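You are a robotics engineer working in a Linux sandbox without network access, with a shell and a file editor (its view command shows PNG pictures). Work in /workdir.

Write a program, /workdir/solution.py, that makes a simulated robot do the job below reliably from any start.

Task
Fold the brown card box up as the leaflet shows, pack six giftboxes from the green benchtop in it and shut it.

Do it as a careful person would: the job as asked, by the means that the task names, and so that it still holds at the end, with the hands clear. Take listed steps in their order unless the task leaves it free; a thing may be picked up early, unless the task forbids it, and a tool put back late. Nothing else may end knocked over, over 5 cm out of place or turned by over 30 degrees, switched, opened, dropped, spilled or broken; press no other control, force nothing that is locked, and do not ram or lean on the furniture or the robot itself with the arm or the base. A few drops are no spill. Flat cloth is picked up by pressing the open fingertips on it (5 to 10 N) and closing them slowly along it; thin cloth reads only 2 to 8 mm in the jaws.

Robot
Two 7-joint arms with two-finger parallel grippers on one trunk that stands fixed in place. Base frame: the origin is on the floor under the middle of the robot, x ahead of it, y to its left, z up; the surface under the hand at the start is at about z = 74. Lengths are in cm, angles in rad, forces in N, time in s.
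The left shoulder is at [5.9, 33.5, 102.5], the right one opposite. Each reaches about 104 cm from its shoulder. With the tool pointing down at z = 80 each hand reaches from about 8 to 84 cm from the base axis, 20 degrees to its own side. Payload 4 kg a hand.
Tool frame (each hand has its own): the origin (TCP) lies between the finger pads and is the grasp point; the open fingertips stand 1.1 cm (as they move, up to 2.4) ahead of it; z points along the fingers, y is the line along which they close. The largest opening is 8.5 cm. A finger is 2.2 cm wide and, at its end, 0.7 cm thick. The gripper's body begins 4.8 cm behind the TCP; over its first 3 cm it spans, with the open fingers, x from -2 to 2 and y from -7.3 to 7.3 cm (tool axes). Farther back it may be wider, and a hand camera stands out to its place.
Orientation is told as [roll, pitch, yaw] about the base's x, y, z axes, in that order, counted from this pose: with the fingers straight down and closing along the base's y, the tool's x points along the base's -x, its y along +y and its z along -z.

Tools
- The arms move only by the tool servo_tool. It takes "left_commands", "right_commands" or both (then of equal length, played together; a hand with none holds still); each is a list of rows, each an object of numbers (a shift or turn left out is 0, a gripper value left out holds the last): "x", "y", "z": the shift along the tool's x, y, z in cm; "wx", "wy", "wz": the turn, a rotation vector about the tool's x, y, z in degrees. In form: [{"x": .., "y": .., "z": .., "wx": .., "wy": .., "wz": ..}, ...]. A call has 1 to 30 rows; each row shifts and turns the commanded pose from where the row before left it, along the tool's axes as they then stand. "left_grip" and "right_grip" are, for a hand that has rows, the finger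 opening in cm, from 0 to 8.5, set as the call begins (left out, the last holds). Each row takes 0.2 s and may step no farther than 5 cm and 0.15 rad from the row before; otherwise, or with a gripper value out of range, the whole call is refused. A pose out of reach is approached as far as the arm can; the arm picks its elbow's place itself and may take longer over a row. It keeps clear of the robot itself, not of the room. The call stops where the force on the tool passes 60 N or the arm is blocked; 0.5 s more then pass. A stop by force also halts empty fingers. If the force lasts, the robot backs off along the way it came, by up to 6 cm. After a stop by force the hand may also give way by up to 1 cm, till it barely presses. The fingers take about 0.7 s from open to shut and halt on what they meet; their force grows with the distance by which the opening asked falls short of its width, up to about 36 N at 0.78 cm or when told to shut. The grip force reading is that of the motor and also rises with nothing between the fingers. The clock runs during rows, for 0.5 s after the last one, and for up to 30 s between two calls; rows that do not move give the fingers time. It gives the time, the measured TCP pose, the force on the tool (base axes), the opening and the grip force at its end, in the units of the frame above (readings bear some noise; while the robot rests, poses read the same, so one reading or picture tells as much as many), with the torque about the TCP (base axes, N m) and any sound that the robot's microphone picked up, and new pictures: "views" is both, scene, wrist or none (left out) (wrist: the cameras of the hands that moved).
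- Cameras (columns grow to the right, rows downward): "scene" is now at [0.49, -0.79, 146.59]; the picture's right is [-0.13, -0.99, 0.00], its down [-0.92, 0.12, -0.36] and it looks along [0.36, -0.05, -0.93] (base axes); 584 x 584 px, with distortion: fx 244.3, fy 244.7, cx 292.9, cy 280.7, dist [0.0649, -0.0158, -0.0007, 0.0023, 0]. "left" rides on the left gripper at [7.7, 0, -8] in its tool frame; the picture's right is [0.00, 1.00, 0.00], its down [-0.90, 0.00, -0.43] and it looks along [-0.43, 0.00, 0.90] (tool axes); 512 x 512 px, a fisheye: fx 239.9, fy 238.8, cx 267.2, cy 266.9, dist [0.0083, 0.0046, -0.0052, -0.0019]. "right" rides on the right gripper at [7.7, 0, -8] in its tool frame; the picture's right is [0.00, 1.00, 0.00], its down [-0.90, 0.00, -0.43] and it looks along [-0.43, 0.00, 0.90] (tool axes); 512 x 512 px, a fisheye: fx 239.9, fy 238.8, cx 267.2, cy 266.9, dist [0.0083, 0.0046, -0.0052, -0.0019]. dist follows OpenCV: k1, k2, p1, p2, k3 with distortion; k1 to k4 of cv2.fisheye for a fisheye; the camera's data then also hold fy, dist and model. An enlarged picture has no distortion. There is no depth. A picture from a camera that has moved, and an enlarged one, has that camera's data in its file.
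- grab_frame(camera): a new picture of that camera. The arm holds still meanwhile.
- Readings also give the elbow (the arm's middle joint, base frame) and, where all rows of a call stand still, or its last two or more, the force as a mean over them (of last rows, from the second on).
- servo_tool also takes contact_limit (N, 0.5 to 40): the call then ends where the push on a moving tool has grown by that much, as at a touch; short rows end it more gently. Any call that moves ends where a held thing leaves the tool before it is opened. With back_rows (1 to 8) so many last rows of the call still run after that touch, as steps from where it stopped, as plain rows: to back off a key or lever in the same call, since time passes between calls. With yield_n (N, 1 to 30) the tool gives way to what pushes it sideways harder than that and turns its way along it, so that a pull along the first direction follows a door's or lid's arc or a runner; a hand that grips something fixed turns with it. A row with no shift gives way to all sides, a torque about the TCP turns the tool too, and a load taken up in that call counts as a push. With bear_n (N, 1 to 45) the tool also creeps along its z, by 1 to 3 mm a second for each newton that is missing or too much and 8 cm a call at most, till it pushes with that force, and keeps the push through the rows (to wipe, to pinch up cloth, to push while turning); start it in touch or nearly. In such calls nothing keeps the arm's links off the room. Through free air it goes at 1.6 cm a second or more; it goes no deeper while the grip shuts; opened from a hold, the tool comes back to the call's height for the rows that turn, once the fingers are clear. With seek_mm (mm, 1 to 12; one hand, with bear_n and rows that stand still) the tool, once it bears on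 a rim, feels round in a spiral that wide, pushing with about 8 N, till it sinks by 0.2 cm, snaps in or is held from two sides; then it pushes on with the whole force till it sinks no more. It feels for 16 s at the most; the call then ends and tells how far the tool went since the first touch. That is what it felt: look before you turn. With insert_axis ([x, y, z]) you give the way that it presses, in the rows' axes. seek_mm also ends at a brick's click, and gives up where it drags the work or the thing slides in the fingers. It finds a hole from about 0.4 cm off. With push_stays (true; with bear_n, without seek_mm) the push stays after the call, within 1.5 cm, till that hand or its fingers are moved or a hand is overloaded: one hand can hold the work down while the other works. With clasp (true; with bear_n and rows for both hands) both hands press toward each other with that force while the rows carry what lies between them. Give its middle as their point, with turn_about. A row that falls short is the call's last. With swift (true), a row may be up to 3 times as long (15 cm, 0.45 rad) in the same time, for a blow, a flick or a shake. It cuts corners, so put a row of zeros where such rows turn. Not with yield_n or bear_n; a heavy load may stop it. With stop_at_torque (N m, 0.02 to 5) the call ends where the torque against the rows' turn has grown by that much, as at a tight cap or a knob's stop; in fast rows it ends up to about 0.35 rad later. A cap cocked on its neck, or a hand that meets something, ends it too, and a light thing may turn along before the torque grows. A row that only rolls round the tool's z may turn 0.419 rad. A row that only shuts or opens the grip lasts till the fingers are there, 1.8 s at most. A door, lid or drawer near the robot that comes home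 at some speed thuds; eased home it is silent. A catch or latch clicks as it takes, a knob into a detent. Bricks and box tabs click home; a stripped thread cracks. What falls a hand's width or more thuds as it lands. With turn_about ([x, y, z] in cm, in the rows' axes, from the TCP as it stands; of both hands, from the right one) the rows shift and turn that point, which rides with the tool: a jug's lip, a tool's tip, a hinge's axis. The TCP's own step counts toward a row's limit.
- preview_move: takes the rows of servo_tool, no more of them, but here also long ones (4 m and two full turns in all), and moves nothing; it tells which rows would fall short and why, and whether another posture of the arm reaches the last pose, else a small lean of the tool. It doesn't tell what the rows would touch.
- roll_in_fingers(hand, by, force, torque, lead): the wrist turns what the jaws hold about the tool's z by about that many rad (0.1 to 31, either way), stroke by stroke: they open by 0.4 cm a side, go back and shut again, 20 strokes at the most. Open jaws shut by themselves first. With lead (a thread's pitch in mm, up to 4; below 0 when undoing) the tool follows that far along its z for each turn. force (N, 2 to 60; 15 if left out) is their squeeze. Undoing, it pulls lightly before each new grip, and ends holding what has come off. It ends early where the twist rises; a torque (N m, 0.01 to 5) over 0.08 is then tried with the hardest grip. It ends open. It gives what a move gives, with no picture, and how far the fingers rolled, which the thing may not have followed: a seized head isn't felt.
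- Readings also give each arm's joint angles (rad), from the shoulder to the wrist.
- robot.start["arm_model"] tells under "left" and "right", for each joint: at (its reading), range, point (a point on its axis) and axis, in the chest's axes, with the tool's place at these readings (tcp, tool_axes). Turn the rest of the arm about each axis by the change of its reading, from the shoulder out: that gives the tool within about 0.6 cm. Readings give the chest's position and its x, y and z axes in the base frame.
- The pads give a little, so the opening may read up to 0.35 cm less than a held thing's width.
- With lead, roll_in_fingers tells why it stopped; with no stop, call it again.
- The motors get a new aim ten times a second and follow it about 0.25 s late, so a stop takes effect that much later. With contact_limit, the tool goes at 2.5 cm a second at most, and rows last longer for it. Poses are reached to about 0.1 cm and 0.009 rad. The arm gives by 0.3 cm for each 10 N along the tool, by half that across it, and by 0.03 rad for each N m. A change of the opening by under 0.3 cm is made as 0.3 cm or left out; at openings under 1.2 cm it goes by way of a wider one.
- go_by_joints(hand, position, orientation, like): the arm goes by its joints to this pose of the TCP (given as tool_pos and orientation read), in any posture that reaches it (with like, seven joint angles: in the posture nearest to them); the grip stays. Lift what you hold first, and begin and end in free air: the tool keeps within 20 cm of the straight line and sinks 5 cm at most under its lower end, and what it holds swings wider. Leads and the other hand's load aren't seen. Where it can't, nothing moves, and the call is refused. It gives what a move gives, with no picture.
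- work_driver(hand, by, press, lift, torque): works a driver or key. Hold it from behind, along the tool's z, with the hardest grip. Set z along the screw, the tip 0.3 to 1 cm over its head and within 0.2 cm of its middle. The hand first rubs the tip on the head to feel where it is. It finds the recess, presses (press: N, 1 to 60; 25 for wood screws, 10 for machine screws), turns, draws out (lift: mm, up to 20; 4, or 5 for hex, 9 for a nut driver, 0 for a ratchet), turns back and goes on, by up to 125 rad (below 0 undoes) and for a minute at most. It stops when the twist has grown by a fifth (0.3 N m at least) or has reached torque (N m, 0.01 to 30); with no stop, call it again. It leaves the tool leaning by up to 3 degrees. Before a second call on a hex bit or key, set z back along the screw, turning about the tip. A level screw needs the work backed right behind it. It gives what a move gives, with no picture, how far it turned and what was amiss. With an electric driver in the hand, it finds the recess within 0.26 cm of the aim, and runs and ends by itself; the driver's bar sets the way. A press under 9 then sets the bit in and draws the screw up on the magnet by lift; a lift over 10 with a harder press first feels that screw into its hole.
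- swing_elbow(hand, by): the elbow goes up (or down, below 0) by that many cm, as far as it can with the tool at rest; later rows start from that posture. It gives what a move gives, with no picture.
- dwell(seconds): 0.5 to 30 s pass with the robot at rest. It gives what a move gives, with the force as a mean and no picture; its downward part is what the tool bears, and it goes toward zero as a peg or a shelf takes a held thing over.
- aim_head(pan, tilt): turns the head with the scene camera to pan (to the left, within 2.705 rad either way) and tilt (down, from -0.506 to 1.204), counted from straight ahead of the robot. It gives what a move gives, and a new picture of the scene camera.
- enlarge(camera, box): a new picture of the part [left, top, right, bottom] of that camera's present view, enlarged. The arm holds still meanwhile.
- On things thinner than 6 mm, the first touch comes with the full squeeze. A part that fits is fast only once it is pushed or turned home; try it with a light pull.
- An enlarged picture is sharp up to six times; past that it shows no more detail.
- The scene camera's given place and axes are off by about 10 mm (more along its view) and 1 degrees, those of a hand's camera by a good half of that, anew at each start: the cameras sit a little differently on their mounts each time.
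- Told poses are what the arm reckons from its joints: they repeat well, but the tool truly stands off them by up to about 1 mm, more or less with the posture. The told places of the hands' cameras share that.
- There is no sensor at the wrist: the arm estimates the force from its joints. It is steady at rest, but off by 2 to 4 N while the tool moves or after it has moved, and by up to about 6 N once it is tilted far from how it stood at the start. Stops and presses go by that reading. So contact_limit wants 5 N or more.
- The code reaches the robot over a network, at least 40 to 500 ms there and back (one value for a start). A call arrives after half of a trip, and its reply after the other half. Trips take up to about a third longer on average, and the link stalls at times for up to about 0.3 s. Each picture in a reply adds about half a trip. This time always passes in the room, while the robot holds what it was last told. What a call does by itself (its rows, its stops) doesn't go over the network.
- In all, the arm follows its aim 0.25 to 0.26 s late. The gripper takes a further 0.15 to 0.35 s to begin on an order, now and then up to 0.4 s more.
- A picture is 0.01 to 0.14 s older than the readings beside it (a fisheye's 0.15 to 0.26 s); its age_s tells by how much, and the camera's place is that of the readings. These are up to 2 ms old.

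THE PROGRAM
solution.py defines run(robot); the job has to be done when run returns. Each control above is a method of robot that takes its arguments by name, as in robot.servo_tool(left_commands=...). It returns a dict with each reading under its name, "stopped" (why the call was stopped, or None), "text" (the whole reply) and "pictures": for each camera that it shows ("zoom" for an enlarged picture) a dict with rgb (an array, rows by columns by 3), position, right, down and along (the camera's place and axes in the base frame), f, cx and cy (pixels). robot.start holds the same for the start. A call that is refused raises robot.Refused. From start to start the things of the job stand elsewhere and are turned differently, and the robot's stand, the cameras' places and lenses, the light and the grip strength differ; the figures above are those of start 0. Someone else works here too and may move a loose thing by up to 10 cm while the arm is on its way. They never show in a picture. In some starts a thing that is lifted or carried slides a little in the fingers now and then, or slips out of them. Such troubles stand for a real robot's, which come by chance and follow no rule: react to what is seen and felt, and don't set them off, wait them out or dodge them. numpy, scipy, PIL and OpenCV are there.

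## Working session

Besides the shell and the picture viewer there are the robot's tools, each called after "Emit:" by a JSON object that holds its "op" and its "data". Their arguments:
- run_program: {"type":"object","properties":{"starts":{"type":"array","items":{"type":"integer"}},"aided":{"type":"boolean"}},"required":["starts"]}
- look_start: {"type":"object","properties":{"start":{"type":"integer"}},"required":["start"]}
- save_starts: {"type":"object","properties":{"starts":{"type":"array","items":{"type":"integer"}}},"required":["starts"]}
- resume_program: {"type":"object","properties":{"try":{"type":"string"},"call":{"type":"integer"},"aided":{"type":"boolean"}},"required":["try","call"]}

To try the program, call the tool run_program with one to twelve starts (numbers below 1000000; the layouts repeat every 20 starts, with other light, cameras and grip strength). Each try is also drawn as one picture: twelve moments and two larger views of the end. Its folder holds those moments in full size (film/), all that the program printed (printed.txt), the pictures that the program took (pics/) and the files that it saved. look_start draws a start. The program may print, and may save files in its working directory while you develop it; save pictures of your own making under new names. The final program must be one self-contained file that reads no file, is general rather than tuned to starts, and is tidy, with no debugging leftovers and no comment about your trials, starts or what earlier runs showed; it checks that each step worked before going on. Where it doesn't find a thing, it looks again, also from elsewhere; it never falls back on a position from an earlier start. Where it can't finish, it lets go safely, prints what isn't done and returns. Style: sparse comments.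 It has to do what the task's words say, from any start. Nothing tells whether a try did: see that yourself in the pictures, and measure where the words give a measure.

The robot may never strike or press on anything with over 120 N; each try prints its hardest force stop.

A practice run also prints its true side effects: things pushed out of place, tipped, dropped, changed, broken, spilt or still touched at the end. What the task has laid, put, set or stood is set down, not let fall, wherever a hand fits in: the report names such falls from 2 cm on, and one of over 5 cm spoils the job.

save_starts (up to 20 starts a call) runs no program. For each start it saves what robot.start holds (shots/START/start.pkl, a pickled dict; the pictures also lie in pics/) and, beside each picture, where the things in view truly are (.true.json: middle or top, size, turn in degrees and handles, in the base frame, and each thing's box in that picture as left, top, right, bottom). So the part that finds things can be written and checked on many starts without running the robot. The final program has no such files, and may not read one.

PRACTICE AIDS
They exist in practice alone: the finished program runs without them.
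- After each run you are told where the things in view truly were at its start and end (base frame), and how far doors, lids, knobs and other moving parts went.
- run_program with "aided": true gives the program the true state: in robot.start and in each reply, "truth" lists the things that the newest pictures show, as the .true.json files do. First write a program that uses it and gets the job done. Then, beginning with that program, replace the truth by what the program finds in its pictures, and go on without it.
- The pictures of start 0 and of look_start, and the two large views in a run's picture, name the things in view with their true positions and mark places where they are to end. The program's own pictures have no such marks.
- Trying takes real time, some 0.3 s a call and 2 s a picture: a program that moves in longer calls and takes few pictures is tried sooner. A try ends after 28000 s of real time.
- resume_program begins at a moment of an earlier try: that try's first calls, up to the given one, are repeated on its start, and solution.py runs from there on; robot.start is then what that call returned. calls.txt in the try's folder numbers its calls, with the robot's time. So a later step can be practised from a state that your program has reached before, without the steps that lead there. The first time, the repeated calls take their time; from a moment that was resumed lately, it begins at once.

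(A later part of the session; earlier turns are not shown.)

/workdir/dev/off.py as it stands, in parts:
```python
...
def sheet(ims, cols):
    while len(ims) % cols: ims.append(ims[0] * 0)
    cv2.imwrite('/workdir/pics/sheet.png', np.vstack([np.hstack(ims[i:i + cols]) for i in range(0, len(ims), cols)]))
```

Emit:
{"op": "run_program", "data": {"starts": [100,101,102,103,104,105,106,107,108,109]}}

```text
start 100: the program ran to its end; ended at 870 s after 402 calls; force stops 0; side effects: none; picture: runs/063_start100/film.png
truly, at the start (base frame, cm): brown card box middle [42.2, 2.9, 74.1], turned -91.0 degrees; giftbox middle [28.6, 23.1, 74.8], turned -115.0 degrees; brown card box inside top [42.4, 2.9, 74.3], turned -91.0 degrees; giftbox middle [42.4, 23.7, 74.8], turned -90.0 degrees; giftbox middle [52.7, -21.5, 74.8], turned -63.0 degrees; giftbox middle [29.4, -20.5, 74.8], turned -96.0 degrees; giftbox middle [51.0, 22.2, 74.8], turned -61.0 degrees; giftbox middle [38.8, -16.4, 74.8], turned -116.0 degrees; brown card box right side middle [42.0, -9.2, 74.1], turned to 0.0 degrees (shut 90.0, open 0.0); brown card box right back ear middle [51.0, -9.3, 74.1], turned to 0.0 degrees (shut 90.0, open 0.0); brown card box right front ear middle [32.7, -9.0, 74.1], turned to 0.0 degrees (shut 90.0, open 0.0); brown card box right lid wing middle [60.0, -8.5, 74.1], turned to 0.0 degrees (shut 90.0, open 0.0); brown card box left side middle [42.5, 15.1, 74.1], turned to 0.0 degrees (shut 90.0, open 0.0); brown card box back wall middle [51.3, 2.8, 74.1], turned to -0.0 degrees (shut 90.0, open 0.0); brown card box left back ear middle [51.5, 14.9, 74.1], turned to 0.0 degrees (shut 90.0, open 0.0); brown card box front wall middle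 [33.1, 3.1, 74.1], turned to -0.0 degrees (shut 90.0, open 0.0)
truly, at the end (base frame, cm): brown card box inside top [41.7, 2.4, 74.3], turned -92.0 degrees; brown card box left lid wing middle [42.3, 12.0, 76.4], turned to 94.2 degrees (shut 90.0, open 0.0); brown card box left side middle [41.8, 12.6, 76.1], turned to 89.6 degrees (shut 90.0, open 0.0); brown card box right lid wing middle [41.8, -7.2, 76.4], turned to 93.2 degrees (shut 90.0, open 0.0); brown card box right side middle [41.3, -7.7, 76.1], turned to 89.9 degrees (shut 90.0, open 0.0); brown card box lid middle [42.2, 2.4, 77.9], turned to 94.7 degrees (shut 90.0, open 0.0); brown card box back wall middle [48.8, 2.2, 76.1], turned to 86.9 degrees (shut 90.0, open 0.0); brown card box wall top middle [34.7, 2.6, 78.0], turned to 93.1 degrees (shut 90.0, open 0.0); brown card box lid flap middle [35.5, 2.6, 76.1], turned to 84.6 degrees (shut 90.0, open 0.0); brown card box inner wall middle [35.1, 2.6, 76.1], turned to 85.9 degrees (shut 90.0, open 0.0); brown card box front wall middle [34.4, 2.6, 76.1], turned to 89.2 degrees (shut 90.0, open 0.0); yellow earring card middle [47.7, -43.4, 77.5], turned -90.0 degrees; green earring card middle [41.9, -43.4, 77.5], turned -90.0 degrees; yellow earring card middle [53.5, -43.4, 77.5], turned -90.0 degrees; green earring card middle [47.7, -50.0, 77.5], turned -90.0 degrees; red earring card middle [41.9, -50.0, 77.5], turned -90.0 degrees
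truly, parts that move: brown card box right side turns from 90 (shut) to 0 (open) degrees: 0 at the start, 0 to 148.8 on the way, 89.9 at the end; brown card box right back ear turns from 90 (shut) to 0 (open) degrees: 0 at the start, -38.2 to 152.5 on the way, 89.3 at the end; brown card box right front ear turns from 90 (shut) to 0 (open) degrees: 0 at the start, -38.2 to 155.9 on the way, 89.5 at the end; brown card box right lid wing turns from 90 (shut) to 0 (open) degrees: 0 at the start, 0 to 158.2 on the way, 93.2 at the end; brown card box left side turns from 90 (shut) to 0 (open) degrees: 0 at the start, 0 to 149.7 on the way, 89.6 at the end; brown card box back wall turns from 90 (shut) to 0 (open) degrees: -0 at the start, -0.6 to 90.6 on the way, 86.9 at the end; brown card box left back ear turns from 90 (shut) to 0 (open) degrees: 0 at the start, -42.1 to 152 on the way, 89.2 at the end; brown card box front wall turns from 90 (shut) to 0 (open) degrees: -0 at the start, -0 to 90.7 on the way, 89.2 at the end

start 101: the program ran to its end; ended at 760 s after 371 calls; force stops 0; side effects: none; picture: runs/063_start101/film.png
truly, at the start (base frame, cm): brown card box middle [38.3, -2.6, 74.1], turned -74.0 degrees; giftbox middle [48.8, 20.1, 74.8], turned -81.0 degrees; brown card box inside top [38.5, -2.6, 74.3], turned -74.0 degrees; giftbox middle [42.3, -32.3, 74.8], turned -53.0 degrees; giftbox middle [49.8, -19.8, 74.8], turned -105.0 degrees; giftbox middle [24.5, -25.0, 74.8], turned -63.0 degrees; giftbox middle [30.3, 20.3, 74.8], turned -69.0 degrees; giftbox middle [37.0, 19.7, 74.8], turned -82.0 degrees; brown card box left lid wing middle [52.5, 13.1, 74.1], turned to 0.0 degrees (shut 90.0, open 0.0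); brown card box left back ear middle [43.7, 11.5, 74.1], turned to 0.0 degrees (shut 90.0, open 0.0); yellow earring card middle [48.5, -48.4, 77.5], turned -90.0 degrees; brown card box lid middle [55.4, 2.3, 74.1], turned to 0.0 degrees (shut 90.0, open 0.0); brown card box lid flap middle [63.2, 4.6, 74.1], turned to 0.0 degrees (shut 90.0, open 0.0); yellow earring card middle [42.7, -48.4, 77.5], turned -90.0 degrees; brown card box back wall middle [47.1, -0.1, 74.1], turned to -0.0 degrees (shut 90.0, open 0.0); brown card box left side middle [35.0, 9.0, 74.1], turned to 0.0 degrees (shut 90.0, open 0.0)
truly, at the end (base frame, cm): brown card box middle [37.1, -2.4, 74.1], turned -76.0 degrees; brown card box inside top [37.3, -2.4, 74.3], turned -76.0 degrees; brown card box right lid wing middle [40.0, -11.6, 76.4], turned to 93.3 degrees (shut 90.0, open 0.0); brown card box right side middle [39.6, -12.2, 76.1], turned to 89.8 degrees (shut 90.0, open 0.0); brown card box left lid wing middle [35.2, 7.0, 76.4], turned to 93.0 degrees (shut 90.0, open 0.0); brown card box left side middle [34.6, 7.4, 76.1], turned to 90.3 degrees (shut 90.0, open 0.0); brown card box lid middle [37.8, -2.2, 77.8], turned to 94.9 degrees (shut 90.0, open 0.0); brown card box back wall middle [44.1, -0.6, 76.1], turned to 86.9 degrees (shut 90.0, open 0.0); brown card box wall top middle [30.5, -4.1, 78.0], turned to 94.7 degrees (shut 90.0, open 0.0); brown card box lid flap middle [31.3, -3.9, 76.1], turned to 84.4 degrees (shut 90.0, open 0.0); brown card box inner wall middle [30.8, -4.0, 76.1], turned to 84.3 degrees (shut 90.0, open 0.0); brown card box front wall middle [30.1, -4.2, 76.1], turned to 89.3 degrees (shut 90.0, open 0.0); yellow earring card middle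 [42.7, -48.4, 77.5], turned -90.0 degrees; yellow earring card middle [48.5, -48.4, 77.5], turned -90.0 degrees; green earring card middle [36.9, -48.4, 77.5], turned -90.0 degrees; leaflet middle [78.2, 0.2, 87.3], turned -89.0 degrees
truly, parts that move: brown card box left lid wing turns from 90 (shut) to 0 (open) degrees: 0 at the start, 0 to 157.7 on the way, 93 at the end; brown card box left back ear turns from 90 (shut) to 0 (open) degrees: 0 at the start, -40.9 to 153.7 on the way, 89.3 at the end; brown card box lid turns from 90 (shut) to 0 (open) degrees: 0 at the start, -0.4 to 94.9 on the way, 94.9 at the end; brown card box lid flap turns from 90 (shut) to 0 (open) degrees: 0 at the start, 0 to 89.4 on the way, 84.4 at the end; brown card box back wall turns from 90 (shut) to 0 (open) degrees: -0 at the start, -0.6 to 90.6 on the way, 86.9 at the end; brown card box left side turns from 90 (shut) to 0 (open) degrees: 0 at the start, 0 to 149.4 on the way, 90.3 at the end; brown card box right back ear turns from 90 (shut) to 0 (open) degrees: 0 at the start, -48.7 to 152.4 on the way, 89.3 at the end; brown card box right lid wing turns from 90 (shut) to 0 (open) degrees: 0 at the start, 0 to 158.3 on the way, 93.3 at the end

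start 102: the program ran to its end; ended at 845 s after 391 calls; force stops 0; side effects: none; picture: runs/063_start102/film.png
truly, at the start (base frame, cm): brown card box middle [44.3, 9.2, 74.1], turned -93.0 degrees; giftbox middle [64.9, 29.7, 74.8], turned -51.0 degrees; brown card box inside top [44.5, 9.2, 74.3], turned -93.0 degrees; giftbox middle [37.1, 33.9, 74.8], turned -98.0 degrees; giftbox middle [48.8, -11.7, 74.8], turned -72.0 degrees; giftbox middle [41.5, -12.2, 74.8], turned -105.0 degrees; giftbox middle [46.6, 36.4, 74.8], turned -100.0 degrees; giftbox middle [57.4, -9.1, 74.8], turned -89.0 degrees; brown card box right back ear middle [52.8, -3.3, 74.1], turned to 0.0 degrees (shut 90.0, open 0.0); brown card box right lid wing middle [61.7, -2.8, 74.1], turned to 0.0 degrees (shut 90.0, open 0.0); brown card box right side middle [43.7, -2.9, 74.1], turned to 0.0 degrees (shut 90.0, open 0.0); brown card box back wall middle [53.5, 8.8, 74.1], turned to -0.0 degrees (shut 90.0, open 0.0); brown card box lid middle [62.0, 8.3, 74.1], turned to 0.0 degrees (shut 90.0, open 0.0); brown card box right front ear middle [34.5, -2.4, 74.1], turned to 0.0 degrees (shut 90.0, open 0.0); yellow earring card middle [52.6, -33.4, 77.5], turned -90.0 degrees; yellow earring card middle [58.4, -33.4, 77.5], turned -90.0 degrees
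truly, at the end (base frame, cm): brown card box inside top [43.9, 9.3, 74.3], turned -91.0 degrees; brown card box left lid wing middle [44.5, 18.9, 76.4], turned to 93.7 degrees (shut 90.0, open 0.0); brown card box left side middle [44.0, 19.4, 76.1], turned to 89.8 degrees (shut 90.0, open 0.0); brown card box right lid wing middle [44.1, -0.3, 76.4], turned to 93.3 degrees (shut 90.0, open 0.0); brown card box right side middle [43.6, -0.9, 76.1], turned to 89.9 degrees (shut 90.0, open 0.0); brown card box lid middle [44.5, 9.3, 77.8], turned to 95.1 degrees (shut 90.0, open 0.0); brown card box back wall middle [51.0, 9.1, 76.1], turned to 86.9 degrees (shut 90.0, open 0.0); brown card box wall top middle [36.9, 9.4, 78.1], turned to 89.7 degrees (shut 90.0, open 0.0); brown card box lid flap middle [37.8, 9.4, 76.1], turned to 84.2 degrees (shut 90.0, open 0.0); brown card box inner wall middle [37.3, 9.4, 76.1], turned to 89.2 degrees (shut 90.0, open 0.0); brown card box front wall middle [36.6, 9.4, 76.1], turned to 89.2 degrees (shut 90.0, open 0.0); green earring card middle [46.8, -33.4, 77.5], turned -90.0 degrees; yellow earring card middle [52.6, -33.4, 77.5], turned -90.0 degrees; yellow earring card middle [58.4, -33.4, 77.5], turned -90.0 degrees; red earring card middle [46.8, -40.0, 77.5], turned -90.0 degrees; green earring card middle [52.6, -40.0, 77.5], turned -90.0 degrees
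truly, parts that move: brown card box right back ear turns from 90 (shut) to 0 (open) degrees: 0 at the start, -40.9 to 150.9 on the way, 89.3 at the end; brown card box right lid wing turns from 90 (shut) to 0 (open) degrees: 0 at the start, 0 to 158.4 on the way, 93.3 at the end; brown card box right side turns from 90 (shut) to 0 (open) degrees: 0 at the start, 0 to 149.4 on the way, 89.9 at the end; brown card box back wall turns from 90 (shut) to 0 (open) degrees: -0 at the start, -0.6 to 90.6 on the way, 86.9 at the end; brown card box lid turns from 90 (shut) to 0 (open) degrees: 0 at the start, -0.3 to 95.1 on the way, 95.1 at the end; brown card box right front ear turns from 90 (shut) to 0 (open) degrees: 0 at the start, -41 to 153.6 on the way, 89.5 at the end; brown card box left front ear turns from 90 (shut) to 0 (open) degrees: 0 at the start, -44.1 to 155.4 on the way, 89.5 at the end; brown card box left side turns from 90 (shut) to 0 (open) degrees: 0 at the start, 0 to 150.2 on the way, 89.8 at the end

start 103: the program ran to its end; ended at 723 s after 364 calls; force stops 0; side effects: none; picture: runs/063_start103/film.png
truly, at the start (base frame, cm): brown card box middle [51.9, -7.4, 74.1], turned -101.0 degrees; giftbox middle [49.1, 14.9, 74.8], turned -68.0 degrees; brown card box inside top [52.1, -7.4, 74.3], turned -101.0 degrees; giftbox middle [68.2, 7.6, 74.8], turned -95.0 degrees; giftbox middle [38.8, 15.4, 74.8], turned -97.0 degrees; giftbox middle [61.5, -26.5, 74.8], turned -87.0 degrees; giftbox middle [46.7, -25.7, 74.8], turned -110.0 degrees; giftbox middle [57.7, -32.7, 74.8], turned -94.0 degrees; brown card box left side middle [54.1, 4.5, 74.1], turned to 0.0 degrees (shut 90.0, open 0.0); brown card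 box left front ear middle [45.0, 6.2, 74.1], turned to 0.0 degrees (shut 90.0, open 0.0); brown card box left back ear middle [63.0, 2.9, 74.1], turned to 0.0 degrees (shut 90.0, open 0.0); brown card box right side middle [49.7, -19.3, 74.1], turned to 0.0 degrees (shut 90.0, open 0.0); brown card box front wall middle [42.9, -5.7, 74.1], turned to -0.0 degrees (shut 90.0, open 0.0); brown card box wall top middle [40.7, -5.3, 74.1], turned to -0.0 degrees (shut 90.0, open 0.0); brown card box back wall middle [60.9, -9.0, 74.1], turned to -0.0 degrees (shut 90.0, open 0.0); brown card box right front ear middle [40.6, -17.6, 74.1], turned to 0.0 degrees (shut 90.0, open 0.0)
truly, at the end (base frame, cm): brown card box inside top [49.0, -7.1, 74.3], turned -99.0 degrees; brown card box right lid wing middle [47.8, -16.6, 76.3], turned to 93.7 degrees (shut 90.0, open 0.0); brown card box right side middle [47.2, -17.1, 76.1], turned to 89.6 degrees (shut 90.0, open 0.0); brown card box left lid wing middle [50.8, 2.3, 76.3], turned to 93.3 degrees (shut 90.0, open 0.0); brown card box left side middle [50.4, 2.9, 76.1], turned to 90.0 degrees (shut 90.0, open 0.0); brown card box lid middle [49.5, -7.2, 77.7], turned to 95.8 degrees (shut 90.0, open 0.0); brown card box back wall middle [56.0, -8.2, 76.1], turned to 87.0 degrees (shut 90.0, open 0.0); brown card box wall top middle [42.0, -6.0, 78.0], turned to 92.3 degrees (shut 90.0, open 0.0); brown card box lid flap middle [42.8, -6.1, 75.9], turned to 83.5 degrees (shut 90.0, open 0.0); brown card box inner wall middle [42.4, -6.0, 76.1], turned to 86.7 degrees (shut 90.0, open 0.0); brown card box front wall middle [41.7, -5.9, 76.1], turned to 89.2 degrees (shut 90.0, open 0.0); green earring card middle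 [51.9, -48.4, 77.5], turned -90.0 degrees; yellow earring card middle [57.7, -48.4, 77.5], turned -90.0 degrees; yellow earring card middle [63.5, -48.4, 77.5], turned -90.0 degrees; red earring card middle [51.9, -55.0, 77.5], turned -90.0 degrees; green earring card middle [57.7, -55.0, 77.5], turned -90.0 degrees
truly, parts that move: brown card box left side turns from 90 (shut) to 0 (open) degrees: 0 at the start, 0 to 151.3 on the way, 90 at the end; brown card box left front ear turns from 90 (shut) to 0 (open) degrees: 0 at the start, -48.1 to 153.4 on the way, 89.5 at the end; brown card box left back ear turns from 90 (shut) to 0 (open) degrees: 0 at the start, -48 to 151.4 on the way, 89.3 at the end; brown card box right side turns from 90 (shut) to 0 (open) degrees: 0 at the start, 0 to 149.2 on the way, 89.6 at the end; brown card box front wall turns from 90 (shut) to 0 (open) degrees: -0 at the start, -0 to 90.7 on the way, 89.2 at the end; brown card box wall top turns from 90 (shut) to 0 (open) degrees: -0 at the start, -0 to 98.3 on the way, 92.3 at the end; brown card box back wall turns from 90 (shut) to 0 (open) degrees: -0 at the start, -0.6 to 90.6 on the way, 87 at the end; brown card box right front ear turns from 90 (shut) to 0 (open) degrees: 0 at the start, -40 to 155.3 on the way, 89.5 at the end

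start 104: the program ran to its end; ended at 702 s after 369 calls; force stops 0; side effects: none; picture: runs/063_start104/film.png
truly, at the start (base frame, cm): brown card box middle [48.1, -3.4, 74.1], turned -96.0 degrees; giftbox middle [47.2, 18.7, 74.8], turned -69.0 degrees; brown card box inside top [48.2, -3.4, 74.3], turned -96.0 degrees; giftbox middle [35.0, -22.8, 74.8], turned -115.0 degrees; giftbox middle [36.6, 20.5, 74.8], turned -101.0 degrees; giftbox middle [45.9, -25.0, 74.8], turned -94.0 degrees; giftbox middle [61.3, 13.0, 74.8], turned -88.0 degrees; giftbox middle [58.4, -23.5, 74.8], turned -107.0 degrees; brown card box left front ear middle [40.2, 9.7, 74.1], turned to 0.0 degrees (shut 90.0, open 0.0); brown card box right side middle [46.7, -15.4, 74.1], turned to 0.0 degrees (shut 90.0, open 0.0); brown card box right front ear middle [37.5, -14.4, 74.1], turned to 0.0 degrees (shut 90.0, open 0.0); brown card box left side middle [49.4, 8.7, 74.1], turned to 0.0 degrees (shut 90.0, open 0.0); brown card box right back ear middle [55.7, -16.4, 74.1], turned to 0.0 degrees (shut 90.0, open 0.0); brown card box left back ear middle [58.4, 7.6, 74.1], turned to 0.0 degrees (shut 90.0, open 0.0); brown card box front wall middle [39.0, -2.4, 74.1], turned to -0.0 degrees (shut 90.0, open 0.0); brown card box wall top middle [36.7, -2.1, 74.1], turned to -0.0 degrees (shut 90.0, open 0.0)
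truly, at the end (base frame, cm): brown card box inside top [47.3, -3.4, 74.3], turned -95.0 degrees; brown card box right lid wing middle [46.8, -13.0, 76.3], turned to 94.2 degrees (shut 90.0, open 0.0); brown card box right side middle [46.3, -13.5, 76.1], turned to 89.9 degrees (shut 90.0, open 0.0); brown card box left lid wing middle [48.4, 6.2, 76.3], turned to 93.0 degrees (shut 90.0, open 0.0); brown card box left side middle [48.0, 6.7, 76.1], turned to 89.7 degrees (shut 90.0, open 0.0); brown card box lid middle [47.8, -3.4, 77.7], turned to 95.7 degrees (shut 90.0, open 0.0); brown card box back wall middle [54.3, -4.0, 76.1], turned to 87.0 degrees (shut 90.0, open 0.0); brown card box wall top middle [40.3, -2.8, 78.0], turned to 91.2 degrees (shut 90.0, open 0.0); brown card box lid flap middle [41.1, -2.9, 75.9], turned to 83.6 degrees (shut 90.0, open 0.0); brown card box inner wall middle [40.7, -2.8, 76.1], turned to 87.8 degrees (shut 90.0, open 0.0); brown card box front wall middle [39.9, -2.8, 76.1], turned to 89.2 degrees (shut 90.0, open 0.0); yellow earring card middle [52.6, -43.4, 77.5], turned -90.0 degrees; green earring card middle [46.8, -43.4, 77.5], turned -90.0 degrees; yellow earring card middle [58.4, -43.4, 77.5], turned -90.0 degrees; green earring card middle [52.6, -50.0, 77.5], turned -90.0 degrees; red earring card middle [46.8, -50.0, 77.5], turned -90.0 degrees
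truly, parts that move: brown card box left front ear turns from 90 (shut) to 0 (open) degrees: 0 at the start, -31 to 154 on the way, 89.5 at the end; brown card box right side turns from 90 (shut) to 0 (open) degrees: 0 at the start, 0 to 148.6 on the way, 89.9 at the end; brown card box right front ear turns from 90 (shut) to 0 (open) degrees: 0 at the start, -37.4 to 154.6 on the way, 89.5 at the end; brown card box left side turns from 90 (shut) to 0 (open) degrees: 0 at the start, 0 to 147.1 on the way, 89.7 at the end; brown card box right back ear turns from 90 (shut) to 0 (open) degrees: 0 at the start, -37.4 to 153 on the way, 89.3 at the end; brown card box left back ear turns from 90 (shut) to 0 (open) degrees: 0 at the start, -31 to 154.3 on the way, 89.3 at the end; brown card box front wall turns from 90 (shut) to 0 (open) degrees: -0 at the start, -0 to 90.7 on the way, 89.2 at the end; brown card box wall top turns from 90 (shut) to 0 (open) degrees: -0 at the start, -0 to 98.4 on the way, 91.2 at the end

start 105: the program ran to its end; ended at 1013 s after 424 calls; force stops 0; side effects: none; picture: runs/063_start105/film.png
truly, at the start (base frame, cm): brown card box middle [39.4, -1.3, 74.1], turned -69.0 degrees; giftbox middle [40.9, -22.8, 74.8], turned -126.0 degrees; brown card box inside top [39.5, -1.3, 74.3], turned -69.0 degrees; giftbox middle [53.5, 22.2, 74.8], turned -60.0 degrees; giftbox middle [44.5, 24.6, 74.8], turned -85.0 degrees; giftbox middle [32.2, -24.7, 74.8], turned -78.0 degrees; giftbox middle [56.3, -20.2, 74.8], turned -101.0 degrees; giftbox middle [33.0, 25.9, 74.8], turned -73.0 degrees; brown card box left lid wing middle [52.1, 15.6, 74.1], turned to 0.0 degrees (shut 90.0, open 0.0); brown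 card box left back ear middle [43.4, 13.2, 74.1], turned to 0.0 degrees (shut 90.0, open 0.0); brown card box left side middle [35.0, 9.9, 74.1], turned to 0.0 degrees (shut 90.0, open 0.0); brown card box lid middle [55.9, 5.1, 74.1], turned to 0.0 degrees (shut 90.0, open 0.0); brown card box lid flap middle [63.5, 8.1, 74.1], turned to 0.0 degrees (shut 90.0, open 0.0); brown card box back wall middle [47.9, 2.0, 74.1], turned to -0.0 degrees (shut 90.0, open 0.0); brown card box right side middle [43.8, -12.6, 74.1], turned to 0.0 degrees (shut 90.0, open 0.0); brown card box right back ear middle [52.2, -9.3, 74.1], turned to 0.0 degrees (shut 90.0, open 0.0)
truly, at the end (base frame, cm): brown card box inside top [39.0, -1.1, 74.3], turned -70.0 degrees; brown card box right lid wing middle [42.6, -10.0, 76.3], turned to 93.5 degrees (shut 90.0, open 0.0); brown card box right side middle [42.3, -10.7, 76.1], turned to 90.1 degrees (shut 90.0, open 0.0); brown card box left lid wing middle [36.0, 8.1, 76.3], turned to 92.3 degrees (shut 90.0, open 0.0); brown card box left side middle [35.3, 8.4, 76.1], turned to 89.7 degrees (shut 90.0, open 0.0); brown card box lid middle [39.5, -0.9, 77.7], turned to 95.6 degrees (shut 90.0, open 0.0); brown card box back wall middle [45.6, 1.3, 76.1], turned to 87.0 degrees (shut 90.0, open 0.0); brown card box wall top middle [32.4, -3.5, 78.0], turned to 90.8 degrees (shut 90.0, open 0.0); brown card box lid flap middle [33.1, -3.2, 75.9], turned to 83.7 degrees (shut 90.0, open 0.0); brown card box inner wall middle [32.7, -3.4, 76.1], turned to 88.1 degrees (shut 90.0, open 0.0); brown card box front wall middle [32.0, -3.6, 76.1], turned to 89.2 degrees (shut 90.0, open 0.0); yellow earring card middle [47.6, -43.4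, 77.5], turned -90.0 degrees; yellow earring card middle [53.4, -43.4, 77.5], turned -90.0 degrees; green earring card middle [41.8, -43.4, 77.5], turned -90.0 degrees; leaflet middle [82.9, 0.0, 87.3], turned -90.0 degrees; green earring card middle [47.6, -50.0, 77.5], turned -90.0 degrees
truly, parts that move: brown card box left lid wing turns from 90 (shut) to 0 (open) degrees: 0 at the start, 0 to 156.3 on the way, 92.3 at the end; brown card box left back ear turns from 90 (shut) to 0 (open) degrees: 0 at the start, -30.5 to 152.5 on the way, 89.3 at the end; brown card box left side turns from 90 (shut) to 0 (open) degrees: 0 at the start, 0 to 147 on the way, 89.7 at the end; brown card box lid turns from 90 (shut) to 0 (open) degrees: 0 at the start, -0.1 to 95.6 on the way, 95.6 at the end; brown card box lid flap turns from 90 (shut) to 0 (open) degrees: 0 at the start, 0 to 92.6 on the way, 83.7 at the end; brown card box back wall turns from 90 (shut) to 0 (open) degrees: -0 at the start, -0.5 to 90.6 on the way, 87 at the end; brown card box right side turns from 90 (shut) to 0 (open) degrees: 0 at the start, 0 to 147.1 on the way, 90.1 at the end; brown card box right back ear turns from 90 (shut) to 0 (open) degrees: 0 at the start, -31 to 147.6 on the way, 89.3 at the end

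start 106: the program ran to its end; ended at 867 s after 412 calls; force stops 0; side effects: none; picture: runs/063_start106/film.png
truly, at the start (base frame, cm): brown card box middle [38.1, 7.0, 74.1], turned -111.0 degrees; giftbox middle [42.0, 26.6, 74.8], turned -67.0 degrees; brown card box inside top [38.2, 7.0, 74.3], turned -111.0 degrees; giftbox middle [47.1, -22.5, 74.8], turned -85.0 degrees; giftbox middle [31.1, -16.6, 74.8], turned -72.0 degrees; giftbox middle [51.6, 28.6, 74.8], turned -105.0 degrees; giftbox middle [29.3, 28.8, 74.8], turned -76.0 degrees; giftbox middle [42.0, -13.8, 74.8], turned -113.0 degrees; brown card box right lid wing middle [51.0, -9.7, 74.1], turned to 0.0 degrees (shut 90.0, open 0.0); brown card box right back ear middle [42.3, -7.5, 74.1], turned to 0.0 degrees (shut 90.0, open 0.0); brown card box lid middle [54.7, 0.8, 74.1], turned to 0.0 degrees (shut 90.0, open 0.0); brown card box lid flap middle [62.3, -2.1, 74.1], turned to 0.0 degrees (shut 90.0, open 0.0); yellow earring card middle [53.4, -38.4, 77.5], turned -90.0 degrees; yellow earring card middle [47.6, -38.4, 77.5], turned -90.0 degrees; brown card box back wall middle [46.6, 3.8, 74.1], turned to -0.0 degrees (shut 90.0, open 0.0); green earring card middle [41.8, -38.4, 77.5], turned -90.0 degrees
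truly, at the end (base frame, cm): brown card box inside top [37.0, 6.7, 74.3], turned -109.0 degrees; brown card box left lid wing middle [40.6, 15.7, 76.4], turned to 94.9 degrees (shut 90.0, open 0.0); brown card box left side middle [40.3, 16.4, 76.1], turned to 89.7 degrees (shut 90.0, open 0.0); brown card box right lid wing middle [34.2, -2.4, 76.3], turned to 92.9 degrees (shut 90.0, open 0.0); brown card box right side middle [33.5, -2.8, 76.1], turned to 90.1 degrees (shut 90.0, open 0.0); brown card box lid middle [37.5, 6.6, 77.8], turned to 95.2 degrees (shut 90.0, open 0.0); brown card box back wall middle [43.7, 4.4, 76.1], turned to 86.9 degrees (shut 90.0, open 0.0); brown card box wall top middle [30.4, 9.1, 78.0], turned to 91.7 degrees (shut 90.0, open 0.0); brown card box lid flap middle [31.2, 8.8, 76.0], turned to 84.2 degrees (shut 90.0, open 0.0); brown card box inner wall middle [30.8, 9.0, 76.1], turned to 87.3 degrees (shut 90.0, open 0.0); brown card box front wall middle [30.1, 9.2, 76.1], turned to 89.2 degrees (shut 90.0, open 0.0); green earring card middle [41.8, -38.4, 77.5], turned -90.0 degrees; yellow earring card middle [47.6, -38.4, 77.5], turned -90.0 degrees; yellow earring card middle [53.4, -38.4, 77.5], turned -90.0 degrees; red earring card middle [41.9, -45.0, 77.5], turned -90.0 degrees; leaflet middle [82.6, 4.5, 87.3], turned -89.0 degrees
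truly, parts that move: brown card box right lid wing turns from 90 (shut) to 0 (open) degrees: 0 at the start, 0 to 157.4 on the way, 92.9 at the end; brown card box right back ear turns from 90 (shut) to 0 (open) degrees: 0 at the start, -27.9 to 153.4 on the way, 89.3 at the end; brown card box lid turns from 90 (shut) to 0 (open) degrees: 0 at the start, -0.5 to 95.2 on the way, 95.2 at the end; brown card box lid flap turns from 90 (shut) to 0 (open) degrees: 0 at the start, 0 to 93.6 on the way, 84.2 at the end; brown card box back wall turns from 90 (shut) to 0 (open) degrees: -0 at the start, -0.5 to 90.6 on the way, 86.9 at the end; brown card box left back ear turns from 90 (shut) to 0 (open) degrees: 0 at the start, -47.6 to 149.1 on the way, 89.3 at the end; brown card box right side turns from 90 (shut) to 0 (open) degrees: 0 at the start, 0 to 146.4 on the way, 90.1 at the end; brown card box left side turns from 90 (shut) to 0 (open) degrees: 0 at the start, 0 to 151.1 on the way, 89.7 at the end

start 107: the program ran to its end; ended at 812 s after 402 calls; force stops 0; side effects: none; picture: runs/063_start107/film.png
truly, at the start (base frame, cm): brown card box middle [43.0, 8.8, 74.1], turned -80.0 degrees; giftbox middle [39.7, 29.8, 74.8], turned -84.0 degrees; brown card box inside top [43.2, 8.8, 74.3], turned -80.0 degrees; giftbox middle [34.9, -15.5, 74.8], turned -103.0 degrees; giftbox middle [60.5, -8.2, 74.8], turned -106.0 degrees; giftbox middle [44.5, -21.3, 74.8], turned -107.0 degrees; giftbox middle [48.9, 32.5, 74.8], turned -73.0 degrees; giftbox middle [28.8, 28.6, 74.8], turned -114.0 degrees; brown card box right side middle [45.0, -3.2, 74.1], turned to 0.0 degrees (shut 90.0, open 0.0); brown card box right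 front ear middle [35.9, -4.7, 74.1], turned to 0.0 degrees (shut 90.0, open 0.0); brown card box left back ear middle [49.9, 22.2, 74.1], turned to 0.0 degrees (shut 90.0, open 0.0); brown card box left side middle [41.0, 20.7, 74.1], turned to 0.0 degrees (shut 90.0, open 0.0); brown card box right back ear middle [53.9, -1.6, 74.1], turned to 0.0 degrees (shut 90.0, open 0.0); green earring card middle [41.8, -38.4, 77.5], turned -90.0 degrees; brown card box left lid wing middle [58.8, 22.8, 74.1], turned to 0.0 degrees (shut 90.0, open 0.0); yellow earring card middle [47.6, -38.4, 77.5], turned -90.0 degrees
truly, at the end (base frame, cm): brown card box inside top [42.3, 8.9, 74.3], turned -81.0 degrees; brown card box left lid wing middle [41.2, 18.4, 76.3], turned to 93.8 degrees (shut 90.0, open 0.0); brown card box left side middle [40.6, 18.9, 76.1], turned to 89.8 degrees (shut 90.0, open 0.0); brown card box right lid wing middle [44.1, -0.6, 76.3], turned to 93.5 degrees (shut 90.0, open 0.0); brown card box right side middle [43.6, -1.2, 76.1], turned to 90.0 degrees (shut 90.0, open 0.0); brown card box lid middle [42.8, 8.9, 77.8], turned to 95.4 degrees (shut 90.0, open 0.0); brown card box back wall middle [49.3, 9.9, 76.1], turned to 86.9 degrees (shut 90.0, open 0.0); brown card box wall top middle [35.3, 7.8, 78.1], turned to 89.6 degrees (shut 90.0, open 0.0); brown card box lid flap middle [36.2, 7.9, 76.0], turned to 83.9 degrees (shut 90.0, open 0.0); brown card box inner wall middle [35.7, 7.9, 76.1], turned to 89.3 degrees (shut 90.0, open 0.0); brown card box front wall middle [35.0, 7.8, 76.1], turned to 89.2 degrees (shut 90.0, open 0.0); yellow earring card middle [47.6, -38.4, 77.5], turned -90.0 degrees; yellow earring card middle [53.4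, -38.4, 77.5], turned -90.0 degrees; leaflet middle [80.7, 8.4, 87.3], turned -84.0 degrees; green earring card middle [41.8, -38.4, 77.5], turned -90.0 degrees; green earring card middle [47.6, -45.0, 77.5], turned -90.0 degrees
truly, parts that move: brown card box right side turns from 90 (shut) to 0 (open) degrees: 0 at the start, 0 to 149.4 on the way, 90 at the end; brown card box right front ear turns from 90 (shut) to 0 (open) degrees: 0 at the start, -40.9 to 151.7 on the way, 89.5 at the end; brown card box left back ear turns from 90 (shut) to 0 (open) degrees: 0 at the start, -39.3 to 154.1 on the way, 89.3 at the end; brown card box left side turns from 90 (shut) to 0 (open) degrees: 0 at the start, 0 to 149 on the way, 89.8 at the end; brown card box right back ear turns from 90 (shut) to 0 (open) degrees: 0 at the start, -40.8 to 150.6 on the way, 89.3 at the end; brown card box left lid wing turns from 90 (shut) to 0 (open) degrees: 0 at the start, 0 to 159.2 on the way, 93.8 at the end; brown card box left front ear turns from 90 (shut) to 0 (open) degrees: 0 at the start, -39.4 to 156.3 on the way, 89.5 at the end; brown card box front wall turns from 90 (shut) to 0 (open) degrees: -0 at the start, -0 to 90.7 on the way, 89.2 at the end

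start 108: the program ran to its end; ended at 950 s after 506 calls; force stops 0; side effects: none; picture: runs/063_start108/film.png
truly, at the start (base frame, cm): brown card box middle [49.4, -4.4, 74.1], turned -84.0 degrees; giftbox middle [42.0, 14.5, 74.8], turned -91.0 degrees; brown card box inside top [49.6, -4.4, 74.3], turned -84.0 degrees; giftbox middle [49.2, 20.8, 74.8], turned -125.0 degrees; giftbox middle [42.9, -25.6, 74.8], turned -115.0 degrees; giftbox middle [56.2, -23.8, 74.8], turned -62.0 degrees; giftbox middle [35.7, -24.0, 74.8], turned -82.0 degrees; giftbox middle [56.6, 23.5, 74.8], turned -111.0 degrees; brown card box right side middle [50.7, -16.4, 74.1], turned to 0.0 degrees (shut 90.0, open 0.0); brown card box right front ear middle [41.5, -17.4, 74.1], turned to 0.0 degrees (shut 90.0, open 0.0); green earring card middle [46.8, -43.4, 77.5], turned -90.0 degrees; yellow earring card middle [52.6, -43.4, 77.5], turned -90.0 degrees; brown card box right back ear middle [59.7, -15.4, 74.1], turned to 0.0 degrees (shut 90.0, open 0.0); brown card box left side middle [48.1, 7.7, 74.1], turned to 0.0 degrees (shut 90.0, open 0.0); brown card box left back ear middle [57.1, 8.6, 74.1], turned to 0.0 degrees (shut 90.0, open 0.0); yellow earring card middle [58.4, -43.4, 77.5], turned -90.0 degrees
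truly, at the end (base frame, cm): brown card box middle [40.3, 0.6, 74.1], turned -12.0 degrees; giftbox middle [41.2, 3.1, 75.1], turned -18.0 degrees; brown card box inside top [40.4, 0.7, 74.3], turned -12.0 degrees; giftbox middle [35.5, 5.1, 75.1], turned -15.0 degrees; giftbox middle [39.5, -2.2, 75.1], turned -14.0 degrees; giftbox middle [47.2, 1.4, 75.1], turned -17.0 degrees; giftbox middle [33.8, -0.6, 75.1], turned -16.0 degrees; giftbox middle [45.5, -3.9, 75.1], turned -15.0 degrees; brown card box left lid wing middle [32.2, 8.6, 83.4], turned to 90.9 degrees (shut 90.0, open 0.0); brown card box lid flap middle [41.3, 5.0, 91.0], turned to 30.0 degrees (shut 90.0, open 0.0); brown card box right lid wing middle [51.1, 4.5, 83.4], turned to 91.0 degrees (shut 90.0, open 0.0); brown card box lid middle [41.9, 8.0, 83.6], turned to 54.3 degrees (shut 90.0, open 0.0); brown card box right side middle [50.2, -1.6, 76.1], turned to 91.8 degrees (shut 90.0, open 0.0); brown card box left back ear middle [34.1, 9.0, 76.0], turned to 88.1 degrees (shut 90.0, open 0.0); brown card box right back ear middle [49.5, 5.7, 76.0], turned to 88.0 degrees (shut 90.0, open 0.0); brown card box left side middle [30.5, 2.7, 76.1], turned to 91.9 degrees (shut 90.0, open 0.0)
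truly, parts that move: brown card box right side turns from 90 (shut) to 0 (open) degrees: 0 at the start, 0 to 147.8 on the way, 91.8 at the end; brown card box right front ear turns from 90 (shut) to 0 (open) degrees: 0 at the start, -34.3 to 153.6 on the way, 89.5 at the end; brown card box right back ear turns from 90 (shut) to 0 (open) degrees: 0 at the start, -34.3 to 149.8 on the way, 88 at the end; brown card box left side turns from 90 (shut) to 0 (open) degrees: 0 at the start, 0 to 149 on the way, 91.9 at the end; brown card box left back ear turns from 90 (shut) to 0 (open) degrees: 0 at the start, -39.1 to 151.6 on the way, 88.1 at the end; brown card box left lid wing turns from 90 (shut) to 0 (open) degrees: 0 at the start, 0 to 159.8 on the way, 90.9 at the end; brown card box right lid wing turns from 90 (shut) to 0 (open) degrees: 0 at the start, 0 to 160.6 on the way, 91 at the end; brown card box back wall turns from 90 (shut) to 0 (open) degrees: -0 at the start, -0.6 to 90.6 on the way, 55.5 at the end
Not done (back wall + lid at 103 degrees): shut the lid

start 109: the program ran to its end; ended at 778 s after 372 calls; force stops 0; side effects: none; picture: runs/063_start109/film.png
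truly, at the start (base frame, cm): brown card box middle [55.6, 6.5, 74.1], turned -94.0 degrees; giftbox middle [68.6, -12.1, 74.8], turned -89.0 degrees; brown card box inside top [55.8, 6.5, 74.3], turned -94.0 degrees; giftbox middle [53.2, 30.7, 74.8], turned -97.0 degrees; giftbox middle [38.5, 25.6, 74.8], turned -114.0 degrees; giftbox middle [43.2, -17.2, 74.8], turned -99.0 degrees; giftbox middle [55.2, -16.3, 74.8], turned -98.0 degrees; giftbox middle [65.4, 30.1, 74.8], turned -76.0 degrees; brown card box left front ear middle [47.2, 19.2, 74.1], turned to 0.0 degrees (shut 90.0, open 0.0); brown card box left side middle [56.4, 18.6, 74.1], turned to 0.0 degrees (shut 90.0, open 0.0); brown card box right front ear middle [45.6, -4.9, 74.1], turned to 0.0 degrees (shut 90.0, open 0.0); brown card box front wall middle [46.5, 7.1, 74.1], turned to -0.0 degrees (shut 90.0, open 0.0); brown card box wall top middle [44.2, 7.3, 74.1], turned to -0.0 degrees (shut 90.0, open 0.0); brown card box left back ear middle [65.4, 18.0, 74.1], turned to 0.0 degrees (shut 90.0, open 0.0); brown card box inner wall middle [42.0, 7.4, 74.1], turned to 0.0 degrees (shut 90.0, open 0.0); brown card box right side middle [54.8, -5.6, 74.1], turned to 0.0 degrees (shut 90.0, open 0.0)
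truly, at the end (base frame, cm): brown card box inside top [47.6, 6.7, 74.3], turned -94.0 degrees; brown card box left lid wing middle [48.6, 16.2, 76.3], turned to 93.0 degrees (shut 90.0, open 0.0); brown card box left side middle [48.1, 16.8, 76.1], turned to 89.5 degrees (shut 90.0, open 0.0); brown card box right lid wing middle [47.2, -2.9, 76.3], turned to 93.2 degrees (shut 90.0, open 0.0); brown card box right side middle [46.7, -3.4, 76.1], turned to 90.1 degrees (shut 90.0, open 0.0); brown card box lid middle [48.1, 6.6, 77.8], turned to 95.3 degrees (shut 90.0, open 0.0); brown card box back wall middle [54.6, 6.2, 76.1], turned to 86.9 degrees (shut 90.0, open 0.0); brown card box wall top middle [40.6, 7.2, 78.0], turned to 93.8 degrees (shut 90.0, open 0.0); brown card box lid flap middle [41.4, 7.1, 76.0], turned to 84.0 degrees (shut 90.0, open 0.0); brown card box inner wall middle [40.9, 7.1, 76.1], turned to 85.2 degrees (shut 90.0, open 0.0); brown card box front wall middle [40.2, 7.2, 76.1], turned to 89.2 degrees (shut 90.0, open 0.0); green earring card middle [51.8, -38.4, 77.5], turned -90.0 degrees; yellow earring card middle [57.6, -38.4, 77.5], turned -90.0 degrees; yellow earring card middle [63.4, -38.4, 77.5], turned -90.0 degrees; red earring card middle [51.9, -45.0, 77.5], turned -90.0 degrees; green earring card middle [57.7, -45.0, 77.5], turned -90.0 degrees
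truly, parts that move: brown card box left front ear turns from 90 (shut) to 0 (open) degrees: 0 at the start, -33.3 to 152.8 on the way, 89.5 at the end; brown card box left side turns from 90 (shut) to 0 (open) degrees: 0 at the start, 0 to 147.6 on the way, 89.5 at the end; brown card box right front ear turns from 90 (shut) to 0 (open) degrees: 0 at the start, -29.8 to 152.1 on the way, 89.5 at the end; brown card box front wall turns from 90 (shut) to 0 (open) degrees: -0 at the start, -0 to 90.7 on the way, 89.2 at the end; brown card box wall top turns from 90 (shut) to 0 (open) degrees: -0 at the start, -0 to 98.4 on the way, 93.8 at the end; brown card box left back ear turns from 90 (shut) to 0 (open) degrees: 0 at the start, -33.3 to 152.5 on the way, 89.2 at the end; brown card box inner wall turns from 90 (shut) to 0 (open) degrees: 0 at the start, 0 to 108.6 on the way, 85.2 at the end; brown card box right side turns from 90 (shut) to 0 (open) degrees: 0 at the start, 0 to 146.8 on the way, 90.1 at the end
```

View /workdir/runs/063_start108/film.png

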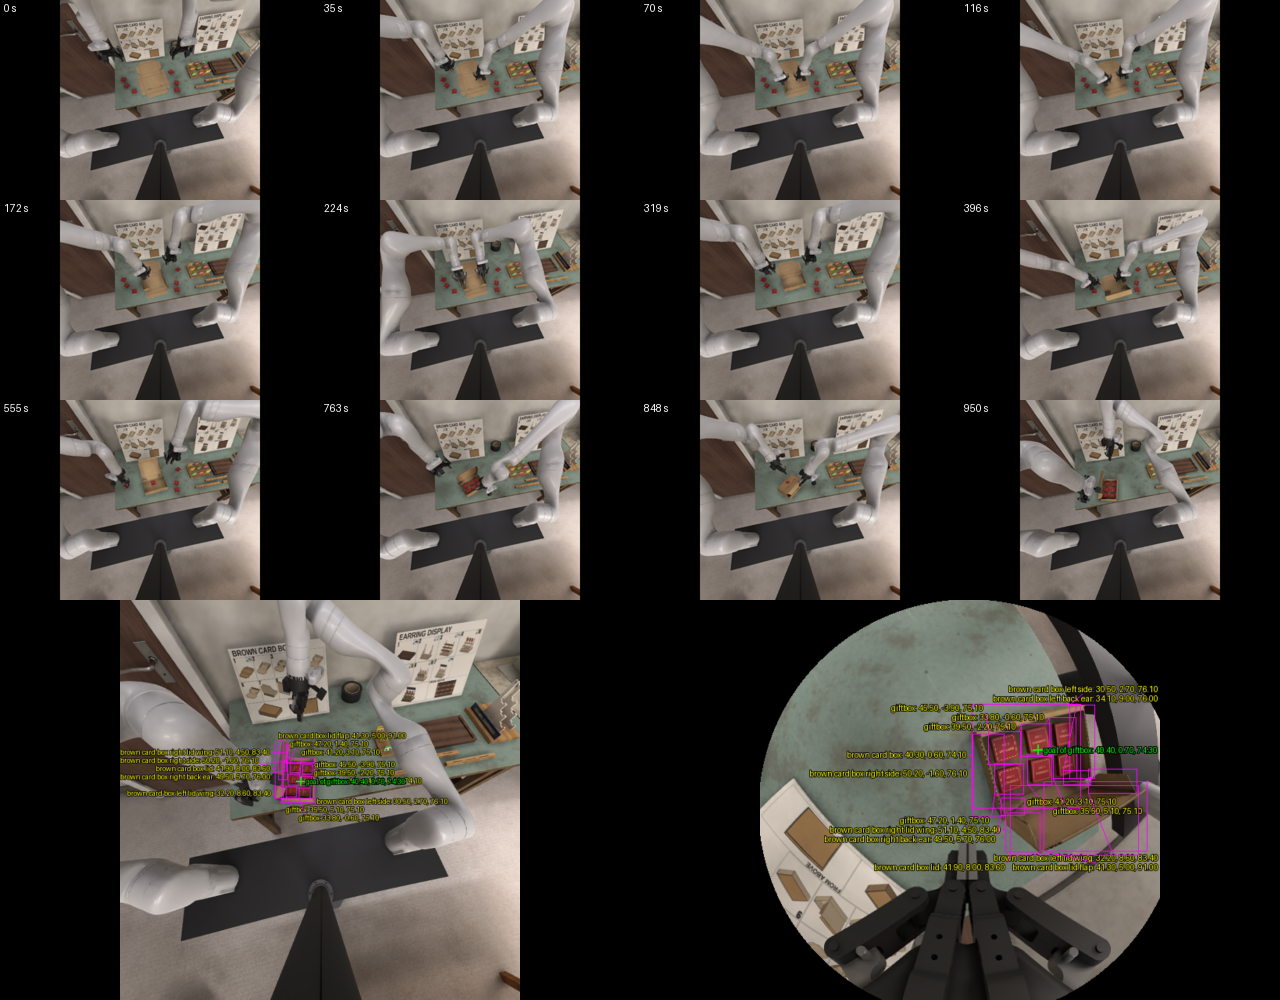

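```bash
cd /workdir; ls runs/063_start108 | head; ls runs/063_start108/pics | grep png | tail -42 | tr '\n' ' '; echo; sed -n '330,380p' runs/063_start108/calls.txt | cut -c1-150; cat dev/vs.py
```

```text
calls.txt
film
film.png
pics
printed.txt
solution.py
376_left.png 377_right.png 385_left.png 386_right.png 390_left.png 391_right.png 397_left.png 398_right.png 403_left.png 404_right.png 407_left.png 408_right.png 414_left.png 415_right.png 421_left.png 422_right.png 424_left.png 425_right.png 428_left.png 429_right.png 453_left.png 454_right.png 456_left.png 457_right.png 460_left.png 461_right.png 486_left.png 487_right.png 489_left.png 490_right.png 493_left.png 494_right.png 518_left.png 519_right.png 521_left.png 522_right.png 525_left.png 526_right.png 550_left.png 551_right.png 553_left.png 554_right.png 
330 632.5 s preview_move
331 634.9 s servo_tool
332 635.0 s grab_frame
333 635.1 s grab_frame
334 636.9 s servo_tool
335 639.1 s servo_tool
336 640.4 s servo_tool
337 641.9 s servo_tool
338 644.7 s servo_tool
339 647.0 s servo_tool
340 648.8 s servo_tool
341 648.9 s grab_frame
342 649.0 s grab_frame
343 650.1 s preview_move
344 652.2 s servo_tool
345 652.2 s grab_frame
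346 652.4 s grab_frame
347 654.1 s servo_tool
348 656.2 s servo_tool
349 657.6 s servo_tool
350 658.9 s servo_tool
351 660.9 s servo_tool
352 660.9 s grab_frame
353 661.1 s grab_frame
354 662.1 s servo_tool
355 665.2 s servo_tool
356 667.3 s servo_tool
357 669.7 s servo_tool
358 669.7 s grab_frame
359 669.9 s grab_frame
360 671.1 s preview_move
361 673.6 s servo_tool
362 673.7 s grab_frame
363 673.8 s grab_frame
364 675.7 s servo_tool
365 677.8 s servo_tool
366 679.2 s servo_tool
367 680.5 s servo_tool
368 682.9 s servo_tool
369 682.9 s grab_frame
370 683.1 s grab_frame
371 684.0 s servo_tool
372 687.3 s servo_tool
373 689.2 s servo_tool
374 691.6 s servo_tool
375 691.6 s grab_frame
376 691.8 s grab_frame
377 694.3 s servo_tool
378 694.3 s grab_frame
379 694.5 s grab_frame
380 696.1 s preview_move
# vs.py RUN size cols N[l|r][n=no overlay][v=votes]...
import sys; sys.path.insert(0, '/workdir/dev')
from off import *
run = sys.argv[1]; size = int(sys.argv[2]); ims = []
for a in sys.argv[4:]:
    n = int(a.rstrip('lrnv'))
    for s in shots_at(run, n):
        if 'l' in a and s.hand == -1 or 'r' in a and s.hand == 1: continue
        if 'v' in a: im = cv2.resize(np.dstack([127 + 127 * s.card] * 2 + [127 + 127 * np.maximum(s.card, s.red)]).astype('u1'), (size, size))
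        else: im = draw(s, None if 'n' in a else load(run, n)['box'], size=size, lines='n' not in a)
        cv2.putText(im, f"{n}{NAME[s.hand][0]}", (3, 16), 0, 0.6, (0, 255, 255), 1); ims.append(im)
sheet(ims, int(sys.argv[3]))
```

```bash
cd /workdir; sed -n '380,420p' runs/063_start108/calls.txt | tr '\n' ';'; ls runs/063_start108/film; python3 - <<'E'
import cv2, numpy as np
d='runs/063_start108/pics/'
ims=[]
for n in ['421_left','422_right','424_left','425_right','428_left','429_right','453_left','454_right']:
    im=cv2.resize(cv2.imread(d+n+'.png'),(380,380)); cv2.putText(im,n,(3,16),0,0.6,(0,255,255),1); ims.append(im)
cv2.imwrite('pics/sheet.png',np.vstack([np.hstack(ims[:4]),np.hstack(ims[4:])]))
E
```

```text
380 696.1 s preview_move;381 698.9 s servo_tool;382 699.0 s grab_frame;383 699.1 s grab_frame;384 700.1 s servo_tool;385 702.7 s servo_tool;386 705.2 s servo_tool;387 711.7 s servo_tool;388 712.9 s servo_tool;389 715.0 s servo_tool;390 718.4 s servo_tool;391 722.4 s servo_tool;392 724.5 s servo_tool;393 726.8 s servo_tool;394 728.4 s servo_tool;395 729.7 s servo_tool;396 730.9 s servo_tool;397 731.8 s servo_tool;398 732.8 s servo_tool;399 734.9 s servo_tool;400 736.2 s servo_tool;401 737.4 s servo_tool;402 741.5 s servo_tool;403 744.9 s servo_tool;404 747.0 s servo_tool;405 750.7 s servo_tool;406 750.7 s grab_frame;407 750.9 s grab_frame;408 757.0 s servo_tool;409 757.1 s grab_frame;410 757.2 s grab_frame;411 758.8 s preview_move;412 761.8 s servo_tool;413 761.9 s grab_frame;414 762.0 s grab_frame;415 763.0 s servo_tool;416 765.6 s servo_tool;417 768.0 s servo_tool;418 774.6 s servo_tool;419 775.7 s servo_tool;420 777.9 s servo_tool;00_0s.png
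01_35s.png
02_70s.png
03_116s.png
04_172s.png
05_224s.png
06_319s.png
07_396s.png
08_555s.png
09_763s.png
10_848s.png
11_950s.png
```

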